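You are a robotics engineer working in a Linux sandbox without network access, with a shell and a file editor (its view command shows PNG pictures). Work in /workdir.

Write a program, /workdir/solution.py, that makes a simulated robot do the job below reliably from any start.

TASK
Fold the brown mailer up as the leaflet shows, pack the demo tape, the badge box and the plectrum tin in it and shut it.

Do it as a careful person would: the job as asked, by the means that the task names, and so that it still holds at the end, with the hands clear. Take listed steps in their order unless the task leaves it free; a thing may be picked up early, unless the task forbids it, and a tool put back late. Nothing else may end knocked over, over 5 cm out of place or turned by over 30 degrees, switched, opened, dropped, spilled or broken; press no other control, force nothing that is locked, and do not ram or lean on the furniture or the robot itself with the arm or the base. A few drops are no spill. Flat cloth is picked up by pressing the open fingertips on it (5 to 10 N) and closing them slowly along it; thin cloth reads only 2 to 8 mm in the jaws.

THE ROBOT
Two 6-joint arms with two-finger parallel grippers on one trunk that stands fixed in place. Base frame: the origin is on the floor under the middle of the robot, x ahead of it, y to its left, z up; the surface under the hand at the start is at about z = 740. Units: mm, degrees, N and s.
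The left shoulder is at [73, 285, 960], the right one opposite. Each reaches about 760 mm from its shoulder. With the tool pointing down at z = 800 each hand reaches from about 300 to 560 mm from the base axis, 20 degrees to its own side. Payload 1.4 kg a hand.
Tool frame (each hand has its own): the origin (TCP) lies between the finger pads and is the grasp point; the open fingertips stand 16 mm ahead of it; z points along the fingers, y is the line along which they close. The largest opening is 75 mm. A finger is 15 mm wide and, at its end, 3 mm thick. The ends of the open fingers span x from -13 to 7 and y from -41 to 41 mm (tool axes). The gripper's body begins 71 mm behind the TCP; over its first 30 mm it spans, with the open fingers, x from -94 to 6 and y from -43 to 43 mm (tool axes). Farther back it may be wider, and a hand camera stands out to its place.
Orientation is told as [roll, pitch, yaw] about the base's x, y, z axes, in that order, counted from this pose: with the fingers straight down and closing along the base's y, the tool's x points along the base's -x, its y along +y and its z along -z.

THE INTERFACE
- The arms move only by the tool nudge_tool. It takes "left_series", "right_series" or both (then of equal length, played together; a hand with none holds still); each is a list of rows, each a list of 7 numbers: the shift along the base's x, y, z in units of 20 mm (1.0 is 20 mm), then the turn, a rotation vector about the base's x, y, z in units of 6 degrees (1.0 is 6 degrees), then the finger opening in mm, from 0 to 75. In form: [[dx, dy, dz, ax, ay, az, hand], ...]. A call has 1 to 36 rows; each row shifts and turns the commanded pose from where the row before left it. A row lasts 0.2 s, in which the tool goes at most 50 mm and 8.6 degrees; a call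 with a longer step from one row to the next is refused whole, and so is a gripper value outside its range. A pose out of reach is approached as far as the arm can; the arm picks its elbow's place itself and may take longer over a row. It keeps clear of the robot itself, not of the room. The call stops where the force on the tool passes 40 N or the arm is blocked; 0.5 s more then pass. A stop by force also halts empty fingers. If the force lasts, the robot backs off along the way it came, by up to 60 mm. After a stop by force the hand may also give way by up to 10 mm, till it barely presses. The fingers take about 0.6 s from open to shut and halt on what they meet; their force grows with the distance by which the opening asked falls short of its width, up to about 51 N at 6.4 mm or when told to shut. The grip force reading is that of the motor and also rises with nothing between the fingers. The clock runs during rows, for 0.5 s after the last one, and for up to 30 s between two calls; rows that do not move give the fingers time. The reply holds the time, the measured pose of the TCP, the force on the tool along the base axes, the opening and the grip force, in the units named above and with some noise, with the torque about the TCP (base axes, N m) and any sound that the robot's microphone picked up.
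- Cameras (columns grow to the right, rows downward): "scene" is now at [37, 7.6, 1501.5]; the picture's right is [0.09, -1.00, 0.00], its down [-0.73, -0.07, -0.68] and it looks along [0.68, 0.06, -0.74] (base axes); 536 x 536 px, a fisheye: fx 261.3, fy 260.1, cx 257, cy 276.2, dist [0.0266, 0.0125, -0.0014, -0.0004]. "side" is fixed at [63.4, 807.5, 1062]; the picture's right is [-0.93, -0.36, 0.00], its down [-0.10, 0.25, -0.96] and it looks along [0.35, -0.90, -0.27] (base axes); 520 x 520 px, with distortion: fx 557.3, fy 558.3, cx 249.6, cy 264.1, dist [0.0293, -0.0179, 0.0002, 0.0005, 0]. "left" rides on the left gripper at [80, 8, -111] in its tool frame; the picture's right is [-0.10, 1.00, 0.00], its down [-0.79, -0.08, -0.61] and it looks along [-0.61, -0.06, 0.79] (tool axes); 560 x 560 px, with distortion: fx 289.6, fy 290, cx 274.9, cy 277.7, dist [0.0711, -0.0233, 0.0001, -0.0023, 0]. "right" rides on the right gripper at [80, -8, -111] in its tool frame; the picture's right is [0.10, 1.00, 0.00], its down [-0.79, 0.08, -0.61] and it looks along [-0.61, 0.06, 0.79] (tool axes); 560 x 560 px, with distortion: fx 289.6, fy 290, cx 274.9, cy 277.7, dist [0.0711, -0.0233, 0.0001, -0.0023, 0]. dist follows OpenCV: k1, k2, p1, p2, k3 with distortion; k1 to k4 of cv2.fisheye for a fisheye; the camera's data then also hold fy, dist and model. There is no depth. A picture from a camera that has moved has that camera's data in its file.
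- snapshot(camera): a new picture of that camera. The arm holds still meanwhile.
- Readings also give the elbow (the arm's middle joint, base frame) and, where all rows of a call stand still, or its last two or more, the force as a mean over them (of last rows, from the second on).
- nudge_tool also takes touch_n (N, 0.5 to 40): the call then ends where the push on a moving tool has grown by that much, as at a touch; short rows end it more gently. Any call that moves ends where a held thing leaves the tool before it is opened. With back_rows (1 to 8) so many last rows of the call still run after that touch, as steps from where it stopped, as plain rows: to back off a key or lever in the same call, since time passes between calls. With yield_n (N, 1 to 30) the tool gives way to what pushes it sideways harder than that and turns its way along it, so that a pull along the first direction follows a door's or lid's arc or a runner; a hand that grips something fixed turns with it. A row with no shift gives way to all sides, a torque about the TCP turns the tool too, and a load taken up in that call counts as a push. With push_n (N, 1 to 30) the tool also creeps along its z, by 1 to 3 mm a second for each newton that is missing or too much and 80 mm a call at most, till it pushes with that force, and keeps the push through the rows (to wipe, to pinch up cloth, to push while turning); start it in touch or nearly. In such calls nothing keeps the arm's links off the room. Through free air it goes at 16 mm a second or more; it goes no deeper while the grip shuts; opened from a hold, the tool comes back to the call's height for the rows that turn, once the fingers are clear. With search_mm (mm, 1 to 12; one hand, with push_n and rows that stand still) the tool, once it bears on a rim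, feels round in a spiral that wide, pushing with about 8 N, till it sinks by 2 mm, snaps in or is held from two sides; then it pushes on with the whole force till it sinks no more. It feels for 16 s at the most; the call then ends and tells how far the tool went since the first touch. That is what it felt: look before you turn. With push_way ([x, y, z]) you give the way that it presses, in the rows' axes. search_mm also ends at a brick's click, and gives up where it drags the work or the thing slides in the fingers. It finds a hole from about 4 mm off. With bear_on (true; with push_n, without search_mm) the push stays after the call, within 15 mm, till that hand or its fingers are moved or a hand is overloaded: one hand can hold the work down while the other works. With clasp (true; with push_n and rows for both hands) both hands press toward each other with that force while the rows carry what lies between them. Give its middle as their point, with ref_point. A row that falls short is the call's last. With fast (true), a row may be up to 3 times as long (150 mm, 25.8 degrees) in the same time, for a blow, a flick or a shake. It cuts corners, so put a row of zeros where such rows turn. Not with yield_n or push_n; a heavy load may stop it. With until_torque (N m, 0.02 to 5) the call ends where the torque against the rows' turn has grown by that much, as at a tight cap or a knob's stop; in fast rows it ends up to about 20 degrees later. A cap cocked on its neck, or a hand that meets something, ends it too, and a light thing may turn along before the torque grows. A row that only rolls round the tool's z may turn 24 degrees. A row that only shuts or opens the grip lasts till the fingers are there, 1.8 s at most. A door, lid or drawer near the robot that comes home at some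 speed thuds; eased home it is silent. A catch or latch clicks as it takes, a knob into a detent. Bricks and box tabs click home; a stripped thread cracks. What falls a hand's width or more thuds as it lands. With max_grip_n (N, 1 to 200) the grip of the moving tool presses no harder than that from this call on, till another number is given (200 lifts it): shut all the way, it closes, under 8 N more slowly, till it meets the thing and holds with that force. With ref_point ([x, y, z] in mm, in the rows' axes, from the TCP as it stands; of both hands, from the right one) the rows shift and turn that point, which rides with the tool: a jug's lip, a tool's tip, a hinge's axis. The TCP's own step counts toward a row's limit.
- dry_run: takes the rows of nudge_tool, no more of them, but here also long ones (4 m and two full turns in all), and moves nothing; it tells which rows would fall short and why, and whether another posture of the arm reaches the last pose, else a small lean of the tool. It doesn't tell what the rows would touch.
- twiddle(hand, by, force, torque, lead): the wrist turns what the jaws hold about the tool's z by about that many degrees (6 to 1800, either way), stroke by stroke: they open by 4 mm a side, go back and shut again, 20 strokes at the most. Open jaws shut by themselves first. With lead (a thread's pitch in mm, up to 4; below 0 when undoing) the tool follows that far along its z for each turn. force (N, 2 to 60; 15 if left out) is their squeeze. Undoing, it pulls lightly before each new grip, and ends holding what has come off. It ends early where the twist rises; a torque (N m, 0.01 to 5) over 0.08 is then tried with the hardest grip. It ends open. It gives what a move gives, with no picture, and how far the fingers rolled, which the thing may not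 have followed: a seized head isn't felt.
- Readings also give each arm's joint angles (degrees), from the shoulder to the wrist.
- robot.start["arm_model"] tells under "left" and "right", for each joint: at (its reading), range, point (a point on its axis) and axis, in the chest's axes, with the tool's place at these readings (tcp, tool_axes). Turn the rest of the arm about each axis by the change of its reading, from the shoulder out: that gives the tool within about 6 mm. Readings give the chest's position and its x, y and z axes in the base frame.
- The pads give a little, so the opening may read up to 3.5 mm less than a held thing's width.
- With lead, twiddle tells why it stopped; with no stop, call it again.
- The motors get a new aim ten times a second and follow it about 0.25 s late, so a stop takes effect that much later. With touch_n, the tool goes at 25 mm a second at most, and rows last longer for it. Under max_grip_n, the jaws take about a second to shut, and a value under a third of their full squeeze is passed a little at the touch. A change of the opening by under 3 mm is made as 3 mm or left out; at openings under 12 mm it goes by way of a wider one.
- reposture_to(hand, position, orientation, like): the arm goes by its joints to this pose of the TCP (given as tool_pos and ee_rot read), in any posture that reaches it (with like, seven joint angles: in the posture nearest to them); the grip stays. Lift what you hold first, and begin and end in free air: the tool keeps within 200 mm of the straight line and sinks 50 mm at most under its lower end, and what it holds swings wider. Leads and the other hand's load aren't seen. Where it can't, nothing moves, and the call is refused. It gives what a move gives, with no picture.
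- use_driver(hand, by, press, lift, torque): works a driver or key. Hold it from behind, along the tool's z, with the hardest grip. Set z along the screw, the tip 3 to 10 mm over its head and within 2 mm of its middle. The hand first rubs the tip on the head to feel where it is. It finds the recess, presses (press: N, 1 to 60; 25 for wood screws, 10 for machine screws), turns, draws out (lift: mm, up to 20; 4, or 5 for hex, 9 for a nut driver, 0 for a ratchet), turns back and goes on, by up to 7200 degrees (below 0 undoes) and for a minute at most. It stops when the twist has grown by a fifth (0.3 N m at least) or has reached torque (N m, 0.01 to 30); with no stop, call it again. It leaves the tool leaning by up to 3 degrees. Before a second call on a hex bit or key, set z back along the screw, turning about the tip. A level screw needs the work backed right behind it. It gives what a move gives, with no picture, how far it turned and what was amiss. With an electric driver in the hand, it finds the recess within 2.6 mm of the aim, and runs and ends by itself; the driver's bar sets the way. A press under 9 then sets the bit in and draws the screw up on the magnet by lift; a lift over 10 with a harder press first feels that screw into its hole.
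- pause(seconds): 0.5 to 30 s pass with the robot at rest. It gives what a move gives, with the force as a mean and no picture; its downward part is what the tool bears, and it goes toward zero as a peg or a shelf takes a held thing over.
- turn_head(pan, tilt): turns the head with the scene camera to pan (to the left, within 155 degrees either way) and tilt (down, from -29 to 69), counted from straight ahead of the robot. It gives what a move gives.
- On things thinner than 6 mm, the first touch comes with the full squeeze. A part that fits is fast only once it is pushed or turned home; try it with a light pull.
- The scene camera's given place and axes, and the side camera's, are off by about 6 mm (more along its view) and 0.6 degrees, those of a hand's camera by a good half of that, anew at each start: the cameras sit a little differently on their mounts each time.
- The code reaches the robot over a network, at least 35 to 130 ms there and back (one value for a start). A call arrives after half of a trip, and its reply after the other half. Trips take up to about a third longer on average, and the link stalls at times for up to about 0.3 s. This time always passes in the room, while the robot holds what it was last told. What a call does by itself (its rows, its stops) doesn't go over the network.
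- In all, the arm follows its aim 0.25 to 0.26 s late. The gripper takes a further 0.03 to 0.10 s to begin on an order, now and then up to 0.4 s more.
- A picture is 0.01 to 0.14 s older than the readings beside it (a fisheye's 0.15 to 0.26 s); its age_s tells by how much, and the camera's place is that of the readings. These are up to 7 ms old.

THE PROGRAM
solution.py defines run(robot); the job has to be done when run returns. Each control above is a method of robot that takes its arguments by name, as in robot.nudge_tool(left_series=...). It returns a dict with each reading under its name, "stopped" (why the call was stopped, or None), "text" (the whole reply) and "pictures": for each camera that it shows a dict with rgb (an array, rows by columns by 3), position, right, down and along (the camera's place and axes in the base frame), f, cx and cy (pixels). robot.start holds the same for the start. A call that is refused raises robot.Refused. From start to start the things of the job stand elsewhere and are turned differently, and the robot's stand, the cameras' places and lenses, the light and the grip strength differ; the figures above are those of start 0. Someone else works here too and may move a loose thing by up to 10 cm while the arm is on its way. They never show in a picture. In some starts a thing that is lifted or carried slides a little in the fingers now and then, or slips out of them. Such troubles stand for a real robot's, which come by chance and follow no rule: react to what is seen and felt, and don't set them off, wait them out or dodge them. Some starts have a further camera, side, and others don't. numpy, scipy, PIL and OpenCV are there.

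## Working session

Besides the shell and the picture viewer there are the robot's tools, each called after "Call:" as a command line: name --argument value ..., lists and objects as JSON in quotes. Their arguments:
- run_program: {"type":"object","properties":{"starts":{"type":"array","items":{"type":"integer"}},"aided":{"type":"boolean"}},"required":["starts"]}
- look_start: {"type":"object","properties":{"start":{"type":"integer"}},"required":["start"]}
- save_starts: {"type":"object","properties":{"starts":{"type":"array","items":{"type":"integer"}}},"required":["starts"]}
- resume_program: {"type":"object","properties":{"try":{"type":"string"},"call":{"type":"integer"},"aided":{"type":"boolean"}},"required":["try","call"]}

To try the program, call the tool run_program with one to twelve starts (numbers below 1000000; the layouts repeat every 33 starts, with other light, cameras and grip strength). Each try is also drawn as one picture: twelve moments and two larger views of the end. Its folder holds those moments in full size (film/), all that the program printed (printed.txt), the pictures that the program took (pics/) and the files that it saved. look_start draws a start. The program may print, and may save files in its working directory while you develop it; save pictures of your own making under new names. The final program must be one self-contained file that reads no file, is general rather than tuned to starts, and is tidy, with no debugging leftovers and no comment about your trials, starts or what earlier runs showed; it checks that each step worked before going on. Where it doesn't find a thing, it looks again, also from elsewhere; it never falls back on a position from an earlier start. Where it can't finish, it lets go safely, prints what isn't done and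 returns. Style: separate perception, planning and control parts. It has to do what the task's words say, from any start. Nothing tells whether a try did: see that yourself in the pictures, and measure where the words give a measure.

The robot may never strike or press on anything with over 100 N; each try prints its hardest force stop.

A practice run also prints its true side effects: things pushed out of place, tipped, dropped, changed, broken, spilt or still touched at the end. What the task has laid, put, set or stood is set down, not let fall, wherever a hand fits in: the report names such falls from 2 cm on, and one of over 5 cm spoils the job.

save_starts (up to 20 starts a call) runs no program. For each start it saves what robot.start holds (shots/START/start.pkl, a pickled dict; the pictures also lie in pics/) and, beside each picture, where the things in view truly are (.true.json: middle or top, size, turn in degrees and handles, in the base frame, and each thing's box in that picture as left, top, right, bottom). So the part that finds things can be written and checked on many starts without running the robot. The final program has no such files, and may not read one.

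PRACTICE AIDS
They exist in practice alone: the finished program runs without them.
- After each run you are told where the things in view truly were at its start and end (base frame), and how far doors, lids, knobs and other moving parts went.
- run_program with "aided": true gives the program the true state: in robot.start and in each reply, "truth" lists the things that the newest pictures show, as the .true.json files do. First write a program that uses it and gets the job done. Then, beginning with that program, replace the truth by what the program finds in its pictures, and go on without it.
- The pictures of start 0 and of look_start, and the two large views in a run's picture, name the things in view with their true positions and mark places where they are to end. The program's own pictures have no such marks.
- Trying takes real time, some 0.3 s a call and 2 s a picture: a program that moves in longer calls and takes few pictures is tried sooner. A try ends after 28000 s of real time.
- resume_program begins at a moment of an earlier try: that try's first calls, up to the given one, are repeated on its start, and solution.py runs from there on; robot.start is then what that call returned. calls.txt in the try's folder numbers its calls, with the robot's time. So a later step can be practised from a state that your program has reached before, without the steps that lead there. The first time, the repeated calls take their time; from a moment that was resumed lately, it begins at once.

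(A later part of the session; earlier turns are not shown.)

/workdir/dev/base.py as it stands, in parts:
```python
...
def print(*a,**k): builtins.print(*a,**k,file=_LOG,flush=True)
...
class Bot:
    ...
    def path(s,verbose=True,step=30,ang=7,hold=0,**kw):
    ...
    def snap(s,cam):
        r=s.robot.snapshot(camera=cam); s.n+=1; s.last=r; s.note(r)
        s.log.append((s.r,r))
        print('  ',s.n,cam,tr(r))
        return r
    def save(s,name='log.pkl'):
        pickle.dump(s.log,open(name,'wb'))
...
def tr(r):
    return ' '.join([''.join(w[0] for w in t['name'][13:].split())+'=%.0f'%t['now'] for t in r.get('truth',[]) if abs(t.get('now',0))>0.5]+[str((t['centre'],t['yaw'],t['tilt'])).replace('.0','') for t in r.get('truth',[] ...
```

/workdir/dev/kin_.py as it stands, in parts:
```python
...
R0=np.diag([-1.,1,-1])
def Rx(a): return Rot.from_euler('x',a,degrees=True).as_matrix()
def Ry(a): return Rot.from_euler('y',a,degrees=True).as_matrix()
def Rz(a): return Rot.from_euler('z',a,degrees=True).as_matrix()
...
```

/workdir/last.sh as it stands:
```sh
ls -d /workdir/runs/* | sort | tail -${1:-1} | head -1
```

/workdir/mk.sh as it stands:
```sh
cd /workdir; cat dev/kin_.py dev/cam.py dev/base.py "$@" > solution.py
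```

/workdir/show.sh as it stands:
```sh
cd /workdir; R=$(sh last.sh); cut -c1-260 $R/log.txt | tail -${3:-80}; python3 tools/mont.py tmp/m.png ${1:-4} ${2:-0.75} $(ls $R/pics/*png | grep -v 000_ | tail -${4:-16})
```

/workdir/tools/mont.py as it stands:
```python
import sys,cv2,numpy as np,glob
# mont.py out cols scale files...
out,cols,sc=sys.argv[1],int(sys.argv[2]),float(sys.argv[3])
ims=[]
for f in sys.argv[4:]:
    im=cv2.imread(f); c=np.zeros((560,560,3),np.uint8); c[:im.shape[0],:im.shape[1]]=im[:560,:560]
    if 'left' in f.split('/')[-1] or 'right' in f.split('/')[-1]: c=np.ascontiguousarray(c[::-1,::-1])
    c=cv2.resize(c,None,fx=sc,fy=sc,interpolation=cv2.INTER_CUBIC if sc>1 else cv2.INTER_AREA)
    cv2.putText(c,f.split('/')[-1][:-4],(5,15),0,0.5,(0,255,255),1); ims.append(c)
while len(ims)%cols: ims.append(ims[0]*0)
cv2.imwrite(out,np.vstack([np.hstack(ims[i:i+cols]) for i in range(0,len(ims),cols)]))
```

View /workdir/tmp/m.png

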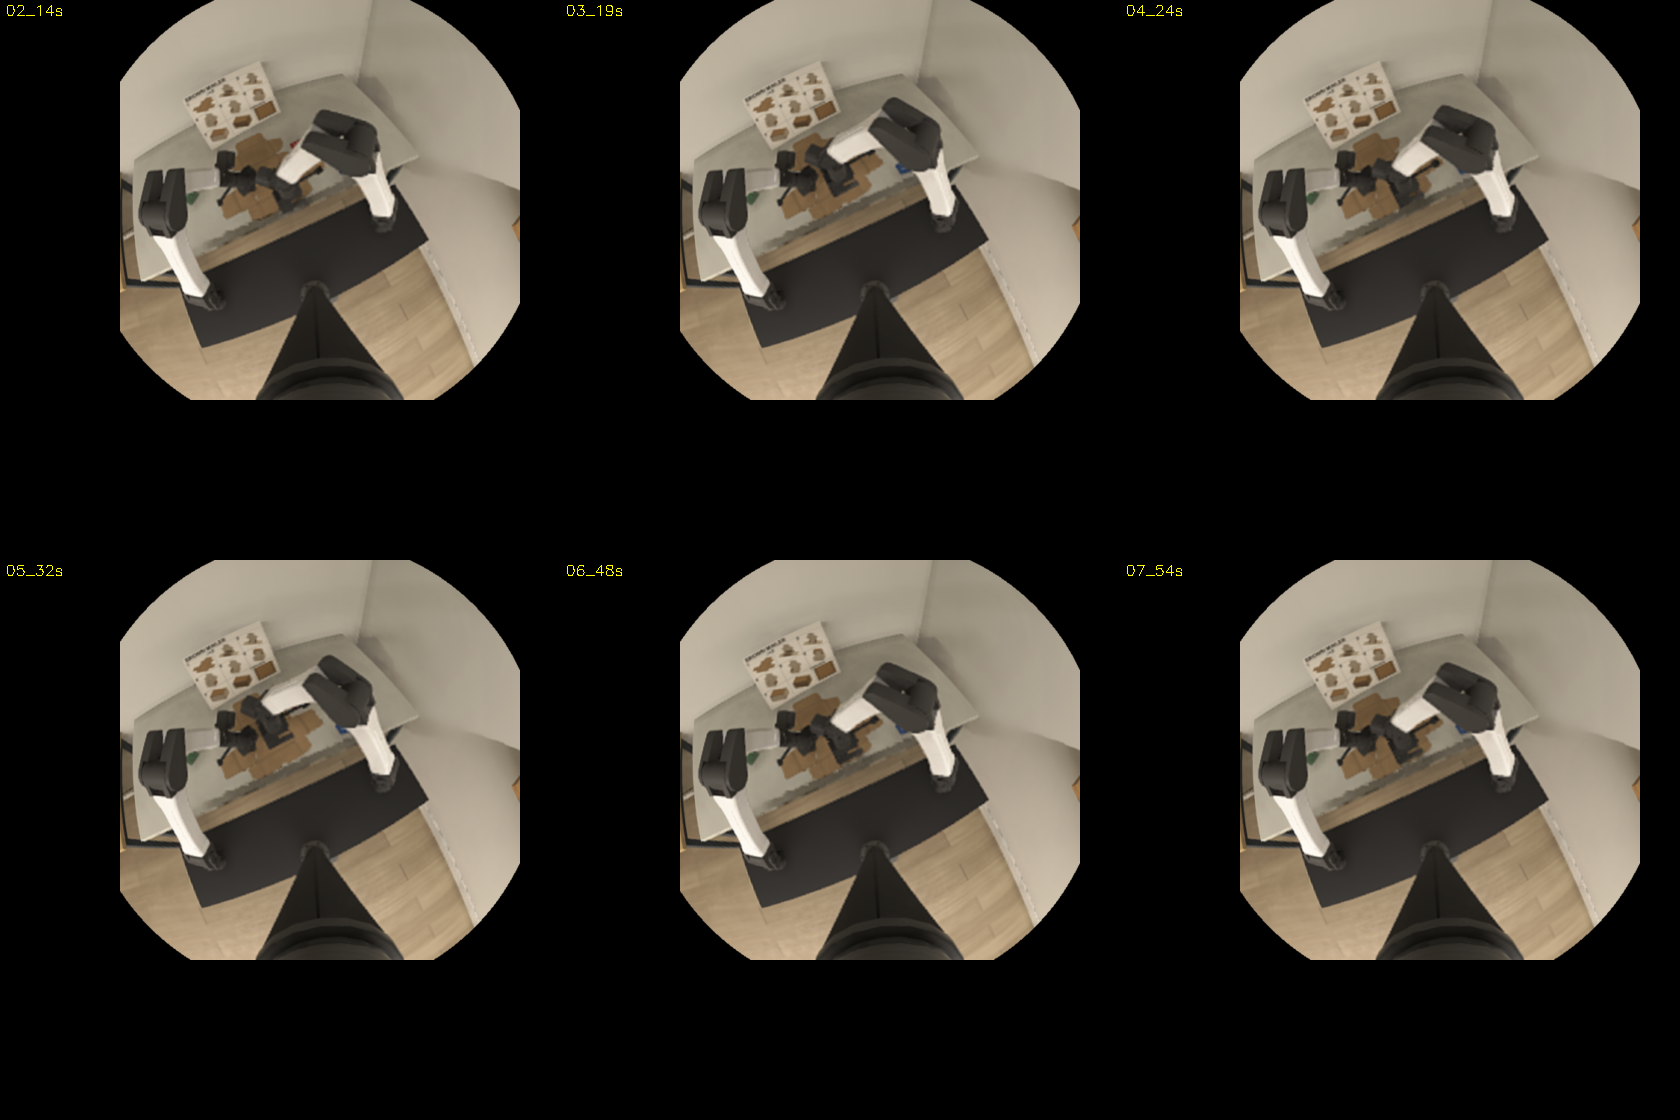

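```bash
cd /workdir; for r in 009 011; do echo == $r; sed -n '/^def run/,$p' runs/${r}_start31/solution.py; cut -c1-200 runs/${r}_start31/log.txt | head -40; done
```

```text
== 009
def run(robot):
    b=Bot(robot)
    m=b.T['brown mailer']; B=Rz(m['yaw']); o=np.array([*m['centre'][:2],740.])
    W=lambda x,y,z: o+B@[x,y,z]
    RL=aim('left',W(-50,0,0),20)[1]
    def at(p,R,t=[0,0,16]): return (p-R@t,R)
    b.path(left=[(*at(W(-60,0,60),RL),0),at(W(-60,0,15),RL)])
    b.path(left=[at(W(-60,0,-28),RL)],hold=3,step=4)
    tip=np.array([0,-37.5,16.])
    for tilt,push in [(8,25),(18,25)]:
        print('TILT',tilt)
        RR=Rz(m['yaw']+90)@Rx(tilt)@R0
        b.path(right=[(*at(W(250,0,60),RR,tip),75),at(W(250,0,25),RR,tip)],step=15)
        b.snap('right')
        d=np.array([0,-5,0])
        A=lambda y,z: at(W(y,0,z)-d,RR,tip)
        b.path(right=[A(250,0)],hold=2,step=4)
        b.snap('right')
        for x in [235,225,215,205]: b.path(right=[A(x,0)],hold=1,step=4)
        b.snap('right')
        for z in [2,4,6,8,10,13,16,20,25]:
            b.path(right=[A(205,z)],hold=1,step=3); t=b.T['right inner wall']; print('      ',t['now'],t['handles'])
        b.snap('right')
        b.path(right=[A(270,30)],hold=1)
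    b.snap('side')
    b.save()
1 l [419.5  39.7 777.3] F [ 0.4 -0.6 -0.7] e [ 3.1 -0.5  7.3] ([425, -23, 741], -86, 0)  
2 l [420.2  39.  759.9] F [-4.2  3.5 16.5] e [ 3.8 -1.2 32.9] ([425, -23, 741], -86, 0)  
TILT 8
3 r [ 443.8 -237.   792.7] F [-0.5  0.2  0.9] e [3.8 0.6 6.6] ([425, -23, 741], -86, 0)  
   4 right ([425, -23, 741], -86, 0)
5 r [ 443.2 -235.4  766.8] F [0.5 0.3 0.5] e [ 3.2 -2.8  5.7] ([426, -23, 741], -86, 0)  
   6 right ([426, -23, 741], -86, 0)
7 r [ 441.8 -221.6  766. ] F [0.8 0.2 0. ] e [ 2.8 -4.   4.9] ([426, -23, 741], -86, 0)  
8 r [ 438.9 -212.1  764.2] F [-0.8 -0.1  1.1] e [ 0.6 -4.5  3.1] ([426, -23, 741], -86, 0)  
9 r [ 436.5 -202.   763.6] F [-2.1 -0.7 -0.2] e [-1.1 -4.3  2.5] ([426, -23, 741], -86, 0)  
10 r [ 435.8 -192.8  763.4] F [-1.4 -0.3  0.1] e [-1.1 -5.1  2.3] ([426, -24, 741], -86, 0)  
   11 right ([426, -24, 741], -86, 0)
12 r [ 436.8 -192.1  764.1] F [-1.  -0.1 -0.2] e [-0.1 -4.4  1. ] ([426, -24, 741], -86, 0)  
       -0.0 [[443.0, -258.0, 741.0]]
13 r [ 436.7 -192.2  764.3] F [-1.3 -1.3 -0.2] e [-0.2 -4.5 -0.8] ([426, -24, 741], -86, 0)  
       -0.0 [[443.0, -258.0, 741.0]]
14 r [ 436.5 -192.   764.5] F [-0.6 -0.4  0.5] e [-0.4 -4.3 -2.6] ([426, -24, 741], -86, 0)  
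       -0.0 [[443.0, -258.0, 741.0]]
15 r [ 435.7 -191.9  764.8] F [-0.7 -0.5 -1.5] e [-1.2 -4.2 -4.3] ([426, -24, 741], -86, 0)  
       -0.0 [[443.0, -258.0, 741.0]]
16 r [ 435.  -192.   765.8] F [-1.1  0.  -1.1] e [-1.9 -4.3 -5.3] ([426, -24, 741], -86, 0)  
       -0.0 [[443.0, -258.0, 741.0]]
17 r [ 433.4 -192.3  766.3] F [-0.2 -0.4 -0.4] e [-3.5 -4.6 -7.8] ([426, -24, 741], -86, 0)  
       -0.0 [[443.0, -258.0, 741.0]]
18 r [ 433.3 -192.3  768.8] F [ 0.9  0.3 -0.8] e [-3.6 -4.6 -8.3] ([426, -24, 741], -86, 0)  
       -0.0 [[443.0, -258.0, 741.0]]
19 r [ 433.  -192.4  772. ] F [ 0.   0.2 -1.2] e [-3.9 -4.7 -9.1] ([426, -24, 741], -86, 0)  
       -0.0 [[443.0, -258.0, 741.0]]
20 r [ 432.5 -192.1  776.7] F [-0.4 -0.1 -1. ] e [-4.4 -4.4 -9.4] ([426, -24, 741], -86, 0)  
       -0.0 [[443.0, -258.0, 741.0]]
   21 right ([426, -24, 741], -86, 0)
22 r [ 440.8 -251.9  785.4] F [ 1.1  1.1 -0.8] e [-0.6  0.6 -5.7] ([426, -24, 741], -86, 0)  
TILT 18
23 r [ 443.9 -241.5  797.4] F [-0.3  0.6  1. ] e [3.6 0.2 5.6] ([426, -24, 741], -86, 0)  
   24 right ([426, -24, 741], -86, 0)
25 r [ 444.  -239.5  771.9] F [-0.5  0.1  0.4] e [ 3.7 -2.8  5.1] ([426, -24, 741], -86, 0)  
   26 right ([426, -24, 741], -86, 0)
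27 r [ 441.9 -225.7  769.9] F [-0.1  0.  -0.1] e [ 2.7 -3.9  3.1] ([426, -24, 741], -86, 0)  
28 r [ 441.7 -216.4  769.9] F [-0.4 -0.7  1. ] e [ 3.1 -4.6  3.1] ([426, -24, 741], -86, 0)  
29 r [ 440.8 -207.2  769.8] F [ 0.2 -1.  -0.4] e [ 2.9 -5.4  3. ] ([426, -24, 741], -86, 0)  
== 011
def run(robot):
    b=Bot(robot)
    m=b.T['brown mailer']; B=Rz(m['yaw']); o=np.array([*m['centre'][:2],740.])
    W=lambda x,y,z: o+B@[x,y,z]
    RL=aim('left',W(-50,0,0),20)[1]
    def at(p,R,t=[0,0,16]): return (p-R@t,R)
    b.path(left=[(*at(W(-60,0,60),RL),0),at(W(-60,0,15),RL)])
    b.path(left=[at(W(-60,0,-28),RL)],hold=3,step=4)
    tip=np.array([0,-37.5,16.])
    def rel(dy,dz,**k): p,R=b.cmd['right']; b.path(right=[(p+B@[dy,0,dz],R)],**k)
    for tilt in [8,20]:
        print('TILT',tilt)
        RR=Rz(m['yaw']+90)@Rx(tilt)@R0
        b.path(right=[(*at(W(253,0,60),RR,tip),75),at(W(253,0,15),RR,tip)],step=15)
        r=b.path(right=[at(W(253,0,-25),RR,tip)],step=2,touch_n=3); print(r['stopped'])
        rel(0,-3,hold=1)
        b.snap('right')
        for x in range(4): rel(-10,0,hold=1,step=4)
        b.snap('right')
        for z in [2,2,2,2,2,2,3,4,5]:
            rel(0,z,hold=1,step=3); t=b.T['right inner wall']; print('      ',t['now'],t['handles'])
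        b.snap('right')
        rel(60,10,hold=1)
    b.snap('side')
    b.save()
1 l [420.   39.9 776.8] F [ 0.  -0.4 -0.5] e [ 3.6 -0.3  6.8] ([425, -23, 741], -86, 0)  
2 l [420.5  39.3 759.9] F [-4.5  3.5 16.4] e [ 4.1 -0.9 32.9] ([425, -23, 741], -86, 0)  
TILT 8
3 r [ 444.  -239.9  782.1] F [ 1.3 -0.8  0.5] e [3.8 0.7 6. ] ([425, -23, 741], -86, 0)  
4 r [ 442.8 -239.7  760.5] F [ 1.  -1.6  1.4] e [ 2.6  0.9 24.4] ([426, -23, 741], -86, 0) stopped in row 15 (right hand): the force on the tool change 
stopped in row 15 (right hand): the force on the tool changed by as much as was asked; the commanded pose now lies on the row's line, as far along as the tool got
5 r [ 443.  -239.7  760.2] F [0.1 1.  1.9] e [0.2 0.  2.7] ([426, -23, 741], -86, 0)  
   6 right ([426, -23, 741], -86, 0)
7 r [ 442.3 -233.   760.2] F [-1.3 -0.7  0.1] e [ 0.2 -3.3  2.7] ([426, -23, 741], -86, 0)  
8 r [ 441.6 -225.3  760.2] F [ 0.  -0.9  0.1] e [ 0.2 -5.6  2.7] ([426, -23, 741], -86, 0)  
9 r [ 441.4 -223.2  759.3] F [ 0.2 -4.4  1.1] e [  0.7 -13.4   1.8] ([426, -23, 741], -86, 0)  
10 r [ 440.5 -219.2  758.6] F [-1.2 -4.4  0.5] e [  0.5 -19.4   1.1] ([426, -20, 741], -86, 0)  
   11 right ([426, -20, 741], -86, 0)
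12 r [ 440.  -217.9  758.6] F [-1.1 -2.3  0.1] e [ -0.  -18.1  -0.9] ([426, -18, 741], -86, 0)  
       0.0 [[442.0, -253.0, 742.0]]
13 r [ 439.9 -216.8  759. ] F [-1.3 -3.6  0.1] e [ -0.1 -17.   -2.5] ([426, -17, 742], -86, 0)  
       0.0 [[441.0, -251.0, 742.0]]
14 r [ 439.5 -215.7  759.2] F [ 0.  -2.2 -0.8] e [ -0.5 -15.9  -4.3] ([426, -16, 742], -86, 0)  
       0.0 [[441.0, -250.0, 742.0]]
15 r [ 439.2 -215.1  760.4] F [-1.1 -1.8 -0.1] e [ -0.8 -15.3  -5.1] ([426, -15, 742], -86, 0)  
       0.0 [[441.0, -249.0, 743.0]]
16 r [ 438.9 -214.6  760.7] F [-0.1 -1.6 -0.9] e [ -1.1 -14.8  -6.8] ([426, -14, 742], -86, 0)  
       0.0 [[441.0, -249.0, 743.0]]
17 r [ 437.9 -214.   760.8] F [-0.1 -1.4 -1.3] e [ -2.1 -14.2  -8.7] ([426, -14, 742], -87, 0)  
       0.0 [[440.0, -248.0, 743.0]]
18 r [ 437.1 -213.5  762.2] F [-0.7 -0.9 -0.9] e [ -2.9 -13.7 -10.3] row=1 ([426, -13, 742], -87, 0)  
       0.0 [[439.0, -248.0, 744.0]]
19 r [ 436.9 -213.1  766. ] F [-0.8 -1.1 -0.6] e [ -3.1 -13.3 -10.5] rwt=1 row=2 ([426, -13, 741], -87, 0)  
       0.4 [[439.0, -247.0, 747.0]]
20 r [ 437.  -212.6  770.8] F [ 0.  -0.9 -1.2] e [ -3.  -12.8 -10.7] riw=1 rwt=1 row=3 ([426, -13, 741], -87, 0)  
       1.2 [[438.0, -247.0, 752.0]]
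   21 right riw=1 rwt=1 row=3 ([426, -13, 741], -87, 0)
22 r [ 440.6 -260.2  783.8] F [-0.5  1.5 -1.8] e [-3.6 -0.5 -7.7] riw=1 rwt=1 ([426, -13, 741], -87, 0)  
TILT 20
23 r [ 443.4 -246.2  787.5] F [0.1 0.8 1.4] e [ 2.8 -0.5  4.6] riw=1 rwt=1 ([426, -13, 741], -87, 0)  
24 r [ 443.6 -245.8  768.1] F [-1.3 -0.3  1.5] e [ 3.  -0.1 25.2] riw=1 rwt=1 ([426, -13, 741], -87, 0) stopped in row 12 (right hand): the force on the tool change 
stopped in row 12 (right hand): the force on the tool changed by as much as was asked; the commanded pose now lies on the row's line, as far along as the tool got
25 r [ 444.1 -246.2  768. ] F [0.4 0.6 1.7] e [ 0.5 -0.4  2.9] riw=1 rwt=1 ([426, -13, 741], -87, 0)  
   26 right riw=1 rwt=1 ([426, -13, 741], -87, 0)
27 r [ 444.7 -243.2  768.1] F [ 1.6 -3.   2.4] e [ 1.8 -7.4  3. ] riw=1 rwt=1 ([426, -13, 741], -87, 0)  
```

```bash
cd /workdir; cat > dev/e3.py <<'EOF'
def run(robot):
    b=Bot(robot)
    m=b.T['brown mailer']; B=Rz(m['yaw']); o=np.array([*m['centre'][:2],740.])
    W=lambda x,y,z: o+B@[x,y,z]
    RL=Rz(-80)@Ry(-40)@R0
    def at(p,R,t=[0,0,16]): return (p-R@t,R)
    b.path(left=[(*at(W(-50,0,60),RL),0),at(W(-50,0,15),RL)])
    b.path(left=[at(W(-50,0,-25),RL)],hold=3,step=4)
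    tip=np.array([0,-37.5,16.])
    RR=lambda t: Rz(m['yaw']+90)@Rx(t)@R0
    b.path(right=[(*at(W(256,0,60),RR(15),tip),75),at(W(256,0,15),RR(15),tip)],step=15)
    r=b.path(right=[at(W(256,0,-25),RR(15),tip)],step=2,touch_n=3)
    p,R=b.cmd['right']; z0=(p+R@tip)[2]-740
    A=lambda x,z,t: at(W(x,0,z+z0),RR(t),tip)
    b.path(right=[A(250,-3,15),A(222,-3,15),A(222,22,20)],step=6)
    b.path(right=[A(218,30,45),A(205,40,45)],step=8,hold=1)
    b.snap('right'); b.snap('side')
    def arc(a,r=125): return A(90.5+r*np.cos(np.radians(a)),r*np.sin(np.radians(a))+5,float(np.interp(a,[20,60,90,150],[45,40,20,-30])))
    def rest():
        for t in (0.5,4): b.r=robot.pause(seconds=t); print('   rest',tr(b.r))
    for a in (25,35,45): b.path(right=[arc(a)],hold=2,step=10)
    b.snap('side')
    last=45
    for top in [60,90,120,150]:
        for a in range(last+15,top+1,15): b.path(right=[arc(a)],hold=2,step=10)
        b.snap('side')
        for a in range(top-15,top-61,-15): b.path(right=[arc(max(a,15))],hold=2,step=10); last=max(a,15)
        rest()
    b.path(right=[arc(20,170)],hold=2); rest()
    b.r=robot.pause(seconds=25); print('   rest',tr(b.r))
    b.snap('side')
    b.save()
EOF
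sh mk.sh dev/e3.py
```

```text
(no output)
```

Call:
run_program --starts '[31]' --aided true

```text
start 31: the program ran to its end; ended at 137 s after 63 calls; force stops 0; side effects: mo box is still touched; picture: runs/013_start31/film.png
truly, at the start (base frame, mm): brown mailer middle [425.0, -23.0, 741.0], turned -86.0 degrees; demo tape middle [535.0, 317.0, 775.0], turned -55.0 degrees; brown mailer inside top [429.0, -23.0, 743.0], turned -86.0 degrees; badge box middle [358.0, -341.0, 749.0], turned 90.0 degrees; plectrum tin middle [563.0, -209.0, 748.0], turned 96.0 degrees; brown mailer left front ear middle [326.0, 82.0, 741.0], turned to -0.0 degrees (shut 90.0, open 0.0); brown mailer left outer wall middle [416.0, 104.0, 741.0], turned to -0.0 degrees (shut 90.0, open 0.0); brown mailer left wall top middle [413.0, 144.0, 741.0], turned to 0.0 degrees (shut 90.0, open 0.0); brown mailer front wall middle [333.0, -30.0, 741.0], turned to -0.0 degrees (shut 90.0, open 0.0); brown mailer left inner wall middle [410.0, 183.0, 741.0], turned to 0.0 degrees (shut 90.0, open 0.0); brown mailer right front ear middle [342.0, -142.0, 741.0], turned to -0.0 degrees (shut 90.0, open 0.0); brown mailer right inner wall middle [441.0, -229.0, 741.0], turned to 0.0 degrees (shut 90.0, open 0.0); brown mailer right wall top middle [438.0, -190.0, 741.0], turned to 0.0 degrees (shut 90.0, open 0.0); brown mailer right outer wall middle [435.0, -150.0, 741.0], turned to -0.0 degrees (shut 90.0, open 0.0); brown mailer left back ear middle [508.0, 96.0, 741.0], turned to 0.0 degrees (shut 90.0, open 0.0); brown mailer back wall middle [518.0, -16.0, 741.0], turned to -0.0 degrees (shut 90.0, open 0.0)
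truly, at the end (base frame, mm): brown mailer middle [440.0, -16.0, 741.0], turned -87.0 degrees; demo tape middle [535.0, 317.0, 775.0], turned -55.0 degrees; brown mailer inside top [444.0, -16.0, 743.0], turned -87.0 degrees; badge box middle [358.0, -341.0, 749.0], turned 90.0 degrees; plectrum tin middle [563.0, -209.0, 748.0], turned 96.0 degrees; brown mailer left outer wall middle [434.0, 111.0, 741.0], turned to 0.0 degrees (shut 90.0, open 0.0); brown mailer back wall middle [533.0, -11.0, 741.0], turned to -0.0 degrees (shut 90.0, open 0.0); brown mailer front wall middle [348.0, -21.0, 742.0], turned to 0.1 degrees (shut 90.0, open 0.0); brown mailer left back ear middle [526.0, 101.0, 742.0], turned to 0.0 degrees (shut 90.0, open 0.0); brown mailer left front ear middle [343.0, 92.0, 742.0], turned to 0.0 degrees (shut 90.0, open 0.0); brown mailer left wall top middle [432.0, 151.0, 741.0], turned to 0.0 degrees (shut 90.0, open 0.0); brown mailer left inner wall middle [430.0, 190.0, 742.0], turned to 0.0 degrees (shut 90.0, open 0.0); brown mailer right inner wall middle [451.0, -222.0, 742.0], turned to 0.1 degrees (shut 90.0, open 0.0); brown mailer right outer wall middle [447.0, -143.0, 741.0], turned to -0.0 degrees (shut 90.0, open 0.0); brown mailer right wall top middle [449.0, -183.0, 741.0], turned to 0.0 degrees (shut 90.0, open 0.0); brown mailer right back ear middle [538.0, -124.0, 742.0], turned to 0.3 degrees (shut 90.0, open 0.0)
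truly, parts that move: brown mailer left front ear turns from 90 (shut) to 0 (open) degrees: -0 at the start, -0 to -0 on the way, 0 at the end; brown mailer left outer wall turns from 90 (shut) to 0 (open) degrees: -0 at the start, -0 to -0 on the way, 0 at the end; brown mailer left wall top turns from 90 (shut) to 0 (open) degrees: 0 at the start, 0 to 0 on the way, 0 at the end; brown mailer front wall turns from 90 (shut) to 0 (open) degrees: -0 at the start, -0 to 0.1 on the way, 0.1 at the end; brown mailer left inner wall turns from 90 (shut) to 0 (open) degrees: 0 at the start, 0 to 0 on the way, 0 at the end; brown mailer right front ear turns from 90 (shut) to 0 (open) degrees: -0 at the start, -0 to 0.2 on the way, 0.2 at the end; brown mailer right inner wall turns from 90 (shut) to 0 (open) degrees: 0 at the start, 0 to 1.4 on the way, 0.1 at the end; brown mailer right wall top turns from 90 (shut) to 0 (open) degrees: 0 at the start, 0 to 1.7 on the way, 0 at the end
```

```bash
cd /workdir; sh show.sh 4 0.7 70 8
```

```text
1 l [421.5  34.8 772.9] F [ 0.3 -0.8 -0.7] e [ 1.8 -2.2  5.6] ([425, -23, 741], -86, 0)  
2 l [431.7  24.8 761.3] F [-4.3  4.7 14.1] e [ 12.  -12.2  34. ] ([434, -33, 741], -86, 0)  
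3 r [ 445.  -246.1  786.1] F [0.  0.4 0.5] e [4.4 0.3 5.9] ([434, -33, 741], -86, 0)  
4 r [ 444.5 -245.8  765.1] F [ 0.6 -1.2  1.7] e [ 3.9  0.6 24.9] ([434, -33, 741], -86, 0) stopped in row 15 (right hand): the force on the tool change 
5 r [ 438.  -230.4  778.1] F [ 1.2 -3.1  0. ] e [ -0.4 -15.6 -12. ] riw=1 rwt=2 row=3 ([434, -25, 742], -87, 0)  
6 r [ 438.5 -216.   811.7] F [ 1.3  0.2 -0.1] e [ 0.3 -3.7 -6.4] ([435, -21, 741], -87, 0)  
   7 right ([435, -21, 741], -87, 0)
   8 side ([435, -21, 741], -87, 0)
9 r [ 436.5 -213.2  827.6] F [-1.5  0.5 -0.3] e [-1.6 -2.5 -8.2] ([435, -21, 741], -87, 0)  
10 r [ 437.1 -200.5  847. ] F [ 1.1 -0.2 -0.3] e [-0.2 -1.5 -7.3] ([435, -21, 741], -87, 0)  
11 r [ 435.2 -185.9  863.2] F [-0.6 -0.6 -0.1] e [-1.1 -1.6 -7.4] ([435, -21, 741], -87, 0)  
   12 side ([435, -21, 741], -87, 0)
13 r [ 432.  -159.5  881.7] F [ 0.3 -0.4 -0.2] e [-2.4 -2.3 -8.2] ([435, -21, 741], -87, 0)  
   14 side ([435, -21, 741], -87, 0)
15 r [ 436.9 -184.8  870.9] F [-2.2 -0.3 -0.1] e [ 0.6 -0.5  0.3] ([435, -21, 741], -87, 0)  
16 r [ 436.4 -205.9  847.2] F [-0.7  0.8  0.2] e [-1.3 -0.6  1.9] ([435, -21, 741], -87, 0)  
17 r [ 437.3 -218.9  817.5] F [-1.3  0.4  0.6] e [-1.4 -0.3  2. ] ([435, -21, 741], -87, 0)  
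18 r [ 437.4 -218.9  817.5] F [-1.1  0.8  0.9] e [-1.3 -0.3  2. ] ([435, -21, 741], -87, 0)  
   rest ([435, -21, 741], -87, 0)
   rest ([435, -21, 741], -87, 0)
19 r [ 437.3 -207.2  837.6] F [ 0.  -0.2 -0.4] e [-0.4 -1.9 -7.7] ([435, -21, 741], -87, 0)  
20 r [ 436.2 -184.9  863.1] F [-0.1 -1.5 -0.8] e [-0.1 -0.6 -7.5] ([435, -21, 741], -87, 0)  
21 r [ 433.1 -158.1  883.3] F [ 0.7 -0.8  0.3] e [-1.3 -0.9 -6.6] ([435, -21, 741], -87, 0)  
22 r [ 429.3 -122.8  891.1] F [-0.3 -0.1 -0.5] e [-2.6 -1.7 -7.5] ([435, -21, 741], -87, 0)  
23 r [429.5 -84.6 899.8] F [-2.4 -1.4 -0.7] e [ 0.3 -1.   1.7] ([435, -21, 741], -87, 0)  
   24 side ([435, -21, 741], -87, 0)
25 r [ 431.4 -121.   894. ] F [ 1.8 -0.7 -0.3] e [-0.5  0.1 -4.6] ([435, -21, 741], -87, 0)  
26 r [ 436.9 -156.5  893.6] F [-0.2 -0.1  0.7] e [2.5 0.7 3.7] ([435, -21, 741], -87, 0)  
27 r [ 439.5 -183.6  872.7] F [-0.5 -0.1  0.6] e [3.2 0.7 2.1] ([435, -21, 741], -87, 0)  
28 r [ 439.8 -204.7  848.6] F [-0.8 -0.2 -0.4] e [2.1 0.6 3.3] ([435, -21, 741], -87, 0)  
   rest ([435, -21, 741], -87, 0)
   rest ([435, -21, 741], -87, 0)
29 r [ 437.3 -185.8  862.4] F [ 0.2  0.  -0.3] e [ 1.  -1.5 -8.2] ([435, -21, 741], -87, 0)  
30 r [ 434.1 -158.5  882.7] F [ 0.8 -0.4 -0.2] e [-0.3 -1.3 -7.2] ([435, -21, 741], -87, 0)  
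31 r [ 429.7 -122.7  889.4] F [ 0.4 -0.3 -1.2] e [-2.2 -1.6 -9.2] ([435, -21, 741], -87, 0)  
32 r [429.2 -85.3 899.9] F [-1.6 -0.2 -0.5] e [-0.  -1.7  1.8] ([435, -21, 741], -87, 0)  
33 r [427.3 -46.5 890. ] F [-2.4 -1.4  0.2] e [ 0.7 -0.5  3.2] ([435, -21, 741], -87, 0)  
34 r [426.8 -34.1 884.8] F [-3.  -4.4  3.4] e [  2.6 -21.8  18.6] ([435, -21, 741], -87, 0)  ['oached as far as the arm can: row 3 (row 3: the arm would meet the other arm; short by 4.0 mm and 1.0 degrees)']
   35 side ([435, -21, 741], -87, 0)
36 r [427.2 -57.1 887.7] F [1.5 1.3 0.7] e [  0.6 -11.1   0.9] ([435, -21, 741], -87, 0)  
37 r [429.  -95.2 899.1] F [2.3 0.7 0.3] e [ -0.2 -11.6   1. ] ([435, -21, 741], -87, 0)  
38 r [ 432.2 -133.1  898.5] F [1.8 0.1 0.6] e [  0.3 -12.   -0.1] ([435, -21, 741], -87, 0)  
39 r [ 437.8 -168.4  898. ] F [-0.3  0.7  0.3] e [  3.4 -11.2   8.1] ([435, -21, 741], -87, 0)  
   rest ([435, -21, 741], -87, 0)
   rest ([435, -21, 741], -87, 0)
40 r [ 429.  -134.3  896.8] F [ 0.1 -0.4  0.2] e [ -2.9 -13.2  -1.8] ([435, -21, 741], -87, 0)  
41 r [428.8 -96.6 905.3] F [-2.8 -1.   0.4] e [ -0.4 -13.    7.2] ([435, -21, 741], -87, 0)  
42 r [427.5 -58.2 896.7] F [-3.1 -1.5 -0.6] e [  0.9 -12.2   9.9] ([435, -21, 741], -87, 0)  
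43 r [426.3 -34.  884.9] F [-2.  -3.9  2.3] e [  2.1 -21.7  18.7] ([435, -21, 741], -87, 0)  
44 r [426.3 -33.9 884.9] F [-2.  -4.3  2. ] e [  4.  -49.3  47.2] ([435, -21, 741], -87, 0)  ['ached as far as the arm can: row 1 (row 1: the arm would meet the other arm; short by 10.0 mm and 3.0 degrees)']
45 r [445.6 -16.8 887.2] F [-10.5 -11.4   9.9] e [ 24.7 -51.9  84.3] ([442, -11, 741], -87, 0)  [' far as the arm can: row 3 (row 3: joint 4 at its end (1 is at the shoulder); short by 9.0 mm and 3.0 degrees)']
   46 side ([442, -11, 741], -87, 0)
47 r [427.5 -34.5 882.4] F [2.3 1.9 0.7] e [  5.2 -49.9  44.7] ([440, -16, 741], -87, 0)  
48 r [426.  -59.8 911.9] F [1.8 0.4 0.9] e [  1.8 -47.5  45.7] ([440, -16, 741], -87, 0)  
49 r [428.5 -94.1 933.3] F [1.3 1.4 1. ] e [  1.9 -48.1  46.5] ([440, -16, 741], -87, 0)  
50 r [ 433.6 -131.7  943.6] F [1.5 0.1 0.4] e [  4.4 -48.1  45.5] ([440, -16, 741], -87, 0)  
   rest ([440, -16, 741], -87, 0)
   rest ([440, -16, 741], -87, 0)
51 r [ 443.1 -256.3  903.9] F [-2.   1.1  0.7] e [ 1.7  1.2 62.6] ([440, -16, 741], -87, 0)  ['far as the arm can: row 6 (row 6: joint 4 at its end (1 is at the shoulder); short by 27.0 mm and 4.0 degrees)']
   rest ([440, -16, 741], -87, 0)
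   rest ([440, -16, 741], -87, 0)
   rest ([440, -16, 741], -87, 0)
   52 side ([440, -16, 741], -87, 0)
```

View /workdir/tmp/m.png

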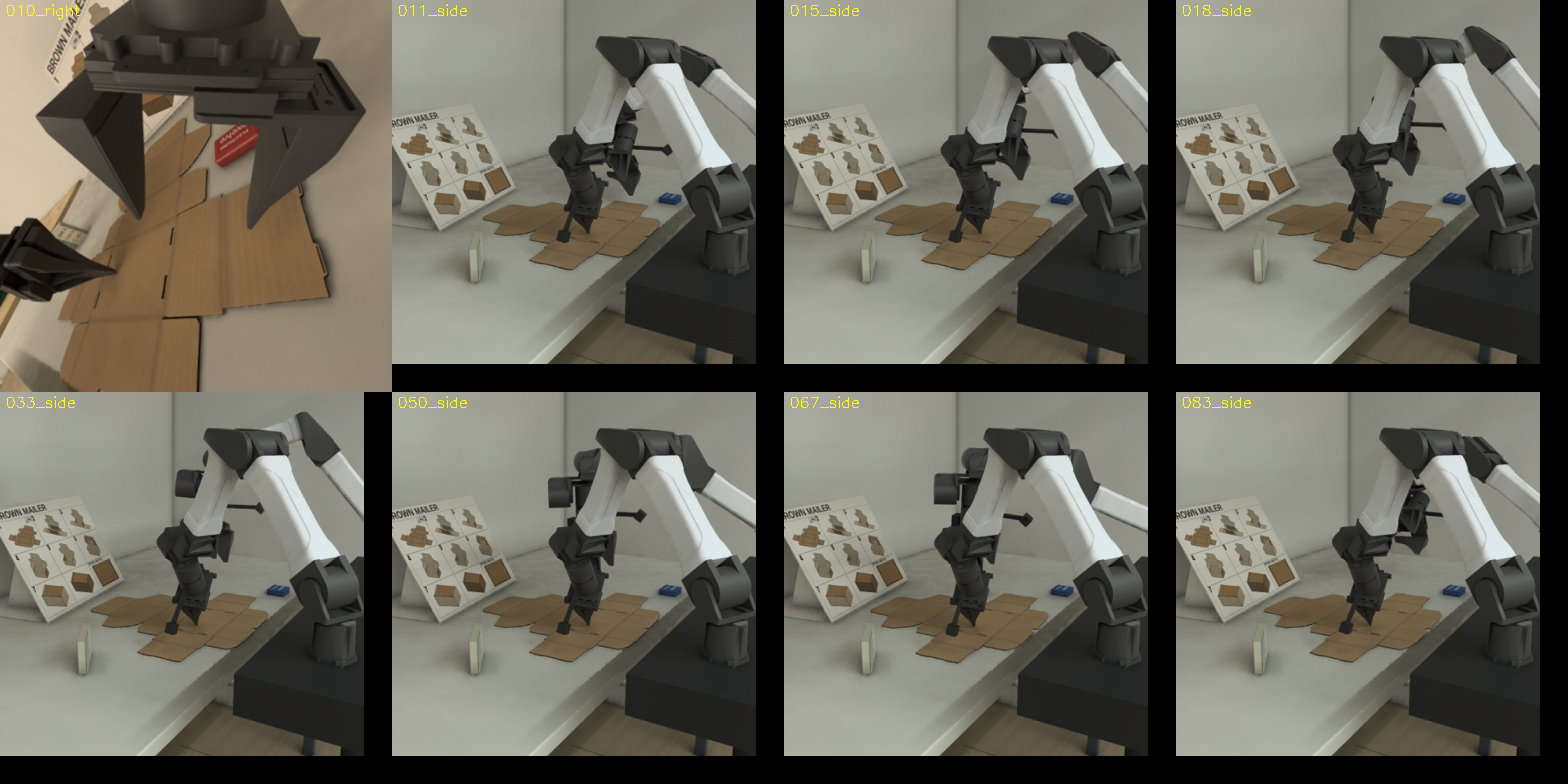

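```bash
cd /workdir; cat tmp/a.py; cat dev/e2.py; cat tools/common.py; ls -la --time-style=full-iso runs/013_start31 | head -12; python3 - <<'EOF'
import pickle
L=pickle.load(open('/workdir/runs/013_start31/log.pkl','rb'))
r=L[0][0]
print(r.keys()); print(r['text'])
print(L[0][1]['text']); print({k:v for k,v in L[0][1]['pictures']['right'].items() if k!='rgb'})
EOF
```

```text
exec(open('tools/common.py').read()); exec(open('dev/flat.py').read())
np.set_printoptions(precision=1,suppress=True,linewidth=200,formatter={'float':'{:5.2f}'.format})
def grav(h,q):
    p,R,P=fk(h,q,True); s=SG[h]; W=P[3]
    coms=[(P[0]+P[1])/2,(P[1]+P[2])/2,(P[2]+P[3])/2,W+R@[0,0,70]]; ms=[1.4,1.0,0.5,1.0]
    n=Rz(-s*q[0])@[0,1,0]; a5=Rz(-s*q[0])@Ry(q[1]+q[2]+q[3])@[-s,0,0]
    t=[0]
    for j in range(3): t.append(sum(np.cross(coms[k]-P[j],[0,0,-9.81*ms[k]])@n for k in range(j,4))/1000)
    t.append(np.cross(coms[3]-W,[0,0,-9.81])@a5/1000); t.append(0)
    return np.array(t)
def jac(h,q):
    p,R=fk(h,q); J=np.zeros((6,6))
    for j in range(6):
        d=np.zeros(6); d[j]=1e-3; p2,R2=fk(h,q+d); J[:3,j]=(p2-p)/1000/np.radians(1e-3); J[3:,j]=Rot.from_matrix(R2@R.T).as_rotvec()/np.radians(1e-3)
    return J
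TAU=[];DQ=[];DIR=[];G=[]
for f in sorted(glob.glob('runs/010*/rec.pkl')):
  rec=pickle.load(open(f,'rb'))
  for h in SG:
    D=[]
    for e in rec:
        if e['h']!=h: continue
        m=e['m'];r=e['r'];B=Rz(m['yaw']); o=np.array([*m['centre'][:2],742.7])
        c=Cam(e['pic']); p0,R0_=c.p.copy(),c.R.copy()
        x,n,k=fitcam(c,B,o,ranges=(35,25,20,12,6,3,3))
        p=np.array(r[h+'_tool_pos']);R=Rot.from_euler('xyz',r[h+'_ee_rot'],degrees=True).as_matrix()@R0
        q=ik(h,p,R); qc=ik(h,*e['cmd']); q0=ik(h,*e['c0'])
        D.append((c,q,np.clip((qc-q0)/2,-1,1),grav(h,q),R.T@(p0-p),R.T@R0_,c.p.copy(),c.R.copy()))
        TAU.append(jac(h,q).T@np.r_[r[h+'_force'],r[h+'_ft_torque']]); DQ.append(qc-q); DIR.append(qc-q0); G.append(grav(h,q))
    qm=np.mean([d[1] for d in D],0)
    def place(x,d,dq=0):
        c,q,dr,g,cp,cR=d[:6]
        p,R=fk(h,q+x[:6]-x[6:12]*dr+np.r_[0,x[12:16],0]*g+x[25:31]*(q-qm)/57.3+x[31:37]*((q-qm)/57.3)**2+dq)
        c.p=p+R@(cp+x[16:19]); c.R=R@Rot.from_rotvec(x[19:22]/57.3).as_matrix()@cR
        return p,R
    def res(x):
        out=[x[:6]/3,x[6:12]/1,x[12:16]/.5,x[16:19]/3,x[19:22]/.3,x[22:25]/.3,x[25:37]/2]
        for d in D:
            place(x,d); c=d[0]; P,n,e=c.obs
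            Wp=np.c_[P,0*P[:,0]]@(B@Rz(x[24])).T+o+[x[22],x[23],0]
            out.append(((c.project(Wp[::3])-e[::3])*n[::3]).sum(1)/2)
        return np.concatenate(out)
    r=least_squares(res,np.zeros(37),loss='soft_l1'); x=r.x
    print(f,h,'rms px',2*r.fun[37:].std()); print(' off',x[:6],'back',x[6:12],'\n sag',x[12:16],'cam',x[16:22],'blank',x[22:25],'\n gain',x[25:31],'quad',x[31:])
TAU,DQ,DIR,G=map(np.array,(TAU,DQ,DIR,G))
for j in range(6):
    k=abs(DIR[:,j])>3; s=np.sign(DIR[k,j])
    a=np.linalg.lstsq(np.c_[s,s*0+1,s*abs(G[k,j])],DQ[k,j],rcond=None)[0]
    print(j,'kp',np.polyfit(np.radians(DQ[:,j]),TAU[:,j],1),'corr',np.corrcoef(DQ[:,j],TAU[:,j])[0,1].round(2),'lag',(DQ[k,j]*s).mean().round(2),(DQ[k,j]*s).std().round(2),a)
def run(robot):
    b=Bot(robot); rng=np.random.default_rng(1)
    m=b.T['brown mailer']; B=Rz(m['yaw']); o=np.array([*m['centre'][:2],740.])
    rec=[]
    b.path(left=[aim('left',[250,420,980])],right=[aim('right',[250,-420,980])])
    for h in SG:
        s=SG[h]; n=0
        b.path(**{h:[aim(h,[360,150*s,900],10)]})
        while n<30:
            p=np.array([rng.uniform(300,470),o[1]+s*rng.uniform(-30,190),rng.uniform(800,870)])
            R=Rx(rng.uniform(-25,25))@aim(h,p,rng.uniform(-10,25),rng.uniform(-70,70))[1]
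            if margin(h,p,R)<8 or (p+R@[90,0,-120])[0]<215: continue
            d=R@[-0.3,0,0.95]; hit=p+R@[80,0,-111]; hit=hit+d*(740-hit[2])/d[2]
            if np.linalg.norm(hit-o)>130: continue
            n+=1; c0=b.cmd[h]
            r=b.path(**{h:[(p,R)]},hold=2)
            if 'reach' in r['text']: b.cmd[h]=b.pose(h); continue
            pic=b.snap(h)['pictures'][h]
            rec.append(dict(h=h,c0=c0,cmd=(p,R),r={k:v for k,v in r.items() if k not in('truth','pictures','text')},pic=pic,m=m))
        b.path(**{h:[aim(h,[360,150*s,900],10),aim(h,[250,420*s,980])]})
    pickle.dump(rec,open('rec.pkl','wb'))
import pickle,json,sys,glob
exec(open('/workdir/dev/kin_.py').read()); exec(open('/workdir/dev/cam.py').read())
np.set_printoptions(precision=2,suppress=True,linewidth=200)
def loadpic(f):
    d=json.load(open(f[:-4]+'.json')); d['rgb']=cv2.imread(f)[:,:,::-1].copy(); return d
def truth(s):
    T={}
    for c in ['scene','left','right','side']:
        try:
            for t in json.load(open(f'/workdir/shots/{s}/pics/000_{c}.true.json'))['things']: T[t['name']]=t
        except FileNotFoundError: pass
    return T
def save(f,im): cv2.imwrite(f,np.ascontiguousarray(im[:,:,::-1]) if im.ndim==3 else im)
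total 7448
drwxr-xr-x  4 agent agent    4096 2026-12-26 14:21:03.541959613 +0000 .
drwxr-xr-x 14 agent agent    4096 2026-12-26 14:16:47.541950256 +0000 ..
-rw-r--r--  1 agent agent    1247 1970-01-01 00:00:00.000000000 +0000 calls.txt
drwxr-xr-x  2 agent agent    4096 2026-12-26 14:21:03.513959612 +0000 film
-rw-r--r--  1 agent agent  904646 1970-01-01 00:00:00.000000000 +0000 film.png
-rw-r--r--  1 agent agent 6684433 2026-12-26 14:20:38.621958702 +0000 log.pkl
-rw-r--r--  1 agent agent    5302 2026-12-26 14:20:38.617958702 +0000 log.txt
drwxr-xr-x  2 agent agent    4096 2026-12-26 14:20:38.606026664 +0000 pics
-rw-r--r--  1 agent agent       0 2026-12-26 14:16:48.046053526 +0000 printed.txt
-rw-r--r--  1 agent agent    7289 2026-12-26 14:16:47.546578206 +0000 solution.py
dict_keys(['stopped', 'text', 'clock', 'left_tool_pos', 'left_ee_rot', 'left_force', 'left_ft_torque', 'left_width', 'left_grip_force', 'left_joint angles', 'left_elbow', 'right_tool_pos', 'right_ee_rot', 'right_force', 'right_ft_torque', 'right_width', 'right_grip_force', 'right_joint angles', 'right_elbow', "right joints allow a turn about the tool's z of", 'chest position', 'chest axes', 'head pan, tilt', 'truth', 'pictures'])
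clock: 19.7
left_tool_pos: [433.1, 23.8, 764.0]
left_ee_rot: [2.1, -44.8, -82.1]
left_force: [0.4, -1.1, 0.3]
left_ft_torque: [0.02, 0.04, 0.01]
left_width: 0.0
left_grip_force: 43.8
left_joint angles: [28.4, 40.7, 0.0, 110.0, -3.0, 57.0, -43.0]
left_elbow: [228.9, 209.2, 1160.1]
right_tool_pos: [438.5, -216.0, 811.7]
right_ee_rot: [44.3, 0.4, 3.7]
right_force: [1.3, 0.2, -0.1]
right_ft_torque: [-0.07, -0.01, 0.04]
right_width: 75.0
right_grip_force: 0.1
right_joint angles: [-3.9, 50.2, 0.0, 83.3, 54.3, 46.2, -10.6]
right_elbow: [281.9, -314.9, 1128.8]
right joints allow a turn about the tool's z of: [130.0, -110.0]
chest position: [0.0, -0.1, 959.8]
chest axes: [[1.0, 0.0, 0.0], [0.0, 1.0, 0.0], [0.0, 0.0, 1.0]]
head pan, tilt: [-25.4, 68.8]
taken
{'position': array([ 363.7, -304.7,  886.1]), 'right': array([-0.1399,  0.7045,  0.6958]), 'down': array([ 0.8135, -0.3189,  0.4865]), 'along': array([ 0.5645,  0.634 , -0.5285]), 'f': 289.6, 'cx': 274.9, 'cy': 277.7, 'fy': 290.0, 'dist': array([ 0.0711, -0.0233,  0.0001, -0.0023,  0.    ]), 'model': 'radial', 'age_s': 0.05}
```

```bash
cd /workdir; for r in runs/*; do echo $r $(stat -c %y $r/solution.py | cut -c12-19) $(stat -c %y $r/film.png | cut -c12-19) $(tail -1 $r/calls.txt) pics $(ls $r/pics/*png | wc -l); done; python3 - <<'EOF'
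import pickle
for run in ['011','012','013']:
  L=pickle.load(open(f'/workdir/runs/{run}_start31/log.pkl','rb'))
  for r,_ in L[:5]: print(run,r['clock'],r['left_tool_pos'],r['left_force'])
EOF
```

```text
runs/003_start0 13:33:30 00:00:00 10 9.4 s snapshot pics 9
runs/004_start0 13:36:46 00:00:00 33 34.3 s snapshot pics 18
runs/005_start24 13:41:26 00:00:00 23 23.0 s snapshot pics 12
runs/006_start31 13:43:55 00:00:00 23 24.1 s snapshot pics 12
runs/007_start31 13:47:23 00:00:00 26 59.7 s snapshot pics 10
runs/008_start31 13:52:11 00:00:00 44 61.9 s snapshot pics 17
runs/009_start31 13:56:30 00:00:00 43 49.2 s snapshot pics 13
runs/010_start21 13:59:37 00:00:00 125 178.8 s nudge_tool pics 64
runs/010_start31 13:59:38 00:00:00 125 185.9 s nudge_tool pics 64
runs/011_start31 14:07:03 00:00:00 43 52.3 s snapshot pics 11
runs/012_start31 14:10:29 00:00:00 30 94.3 s snapshot pics 10
runs/013_start31 14:16:47 00:00:00 63 136.7 s snapshot pics 12
011 14.1 [421.0, 39.3, 762.3] [-1.8, 0.1, 2.9]
011 19.6 [421.3, 40.5, 762.4] [-0.1, 2.0, 1.5]
011 28.8 [421.4, 40.8, 762.4] [-0.3, 0.6, 0.9]
011 36.1 [421.7, 41.0, 762.6] [0.3, 0.7, -0.2]
011 41.7 [421.7, 41.0, 762.6] [0.9, 1.6, -0.5]
012 13.6 [423.1, 49.5, 763.4] [0.1, -0.1, 2.2]
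012 16.8 [423.5, 49.3, 763.6] [0.4, 0.8, 1.7]
012 31.9 [423.5, 49.3, 763.5] [0.3, -0.1, 1.1]
012 44.5 [423.5, 49.3, 763.5] [0.0, 0.6, 1.6]
012 58.4 [423.5, 49.3, 763.5] [-0.8, -0.8, 1.0]
013 19.7 [433.1, 23.8, 764.0] [0.4, -1.1, 0.3]
013 19.7 [433.1, 23.8, 764.0] [0.4, -1.1, 0.3]
013 24.3 [433.1, 23.8, 764.0] [0.3, -0.2, 1.1]
013 26.1 [433.1, 23.8, 764.0] [-0.3, 0.8, 1.0]
013 46.9 [433.1, 23.6, 764.0] [-0.7, 0.9, 1.2]
```

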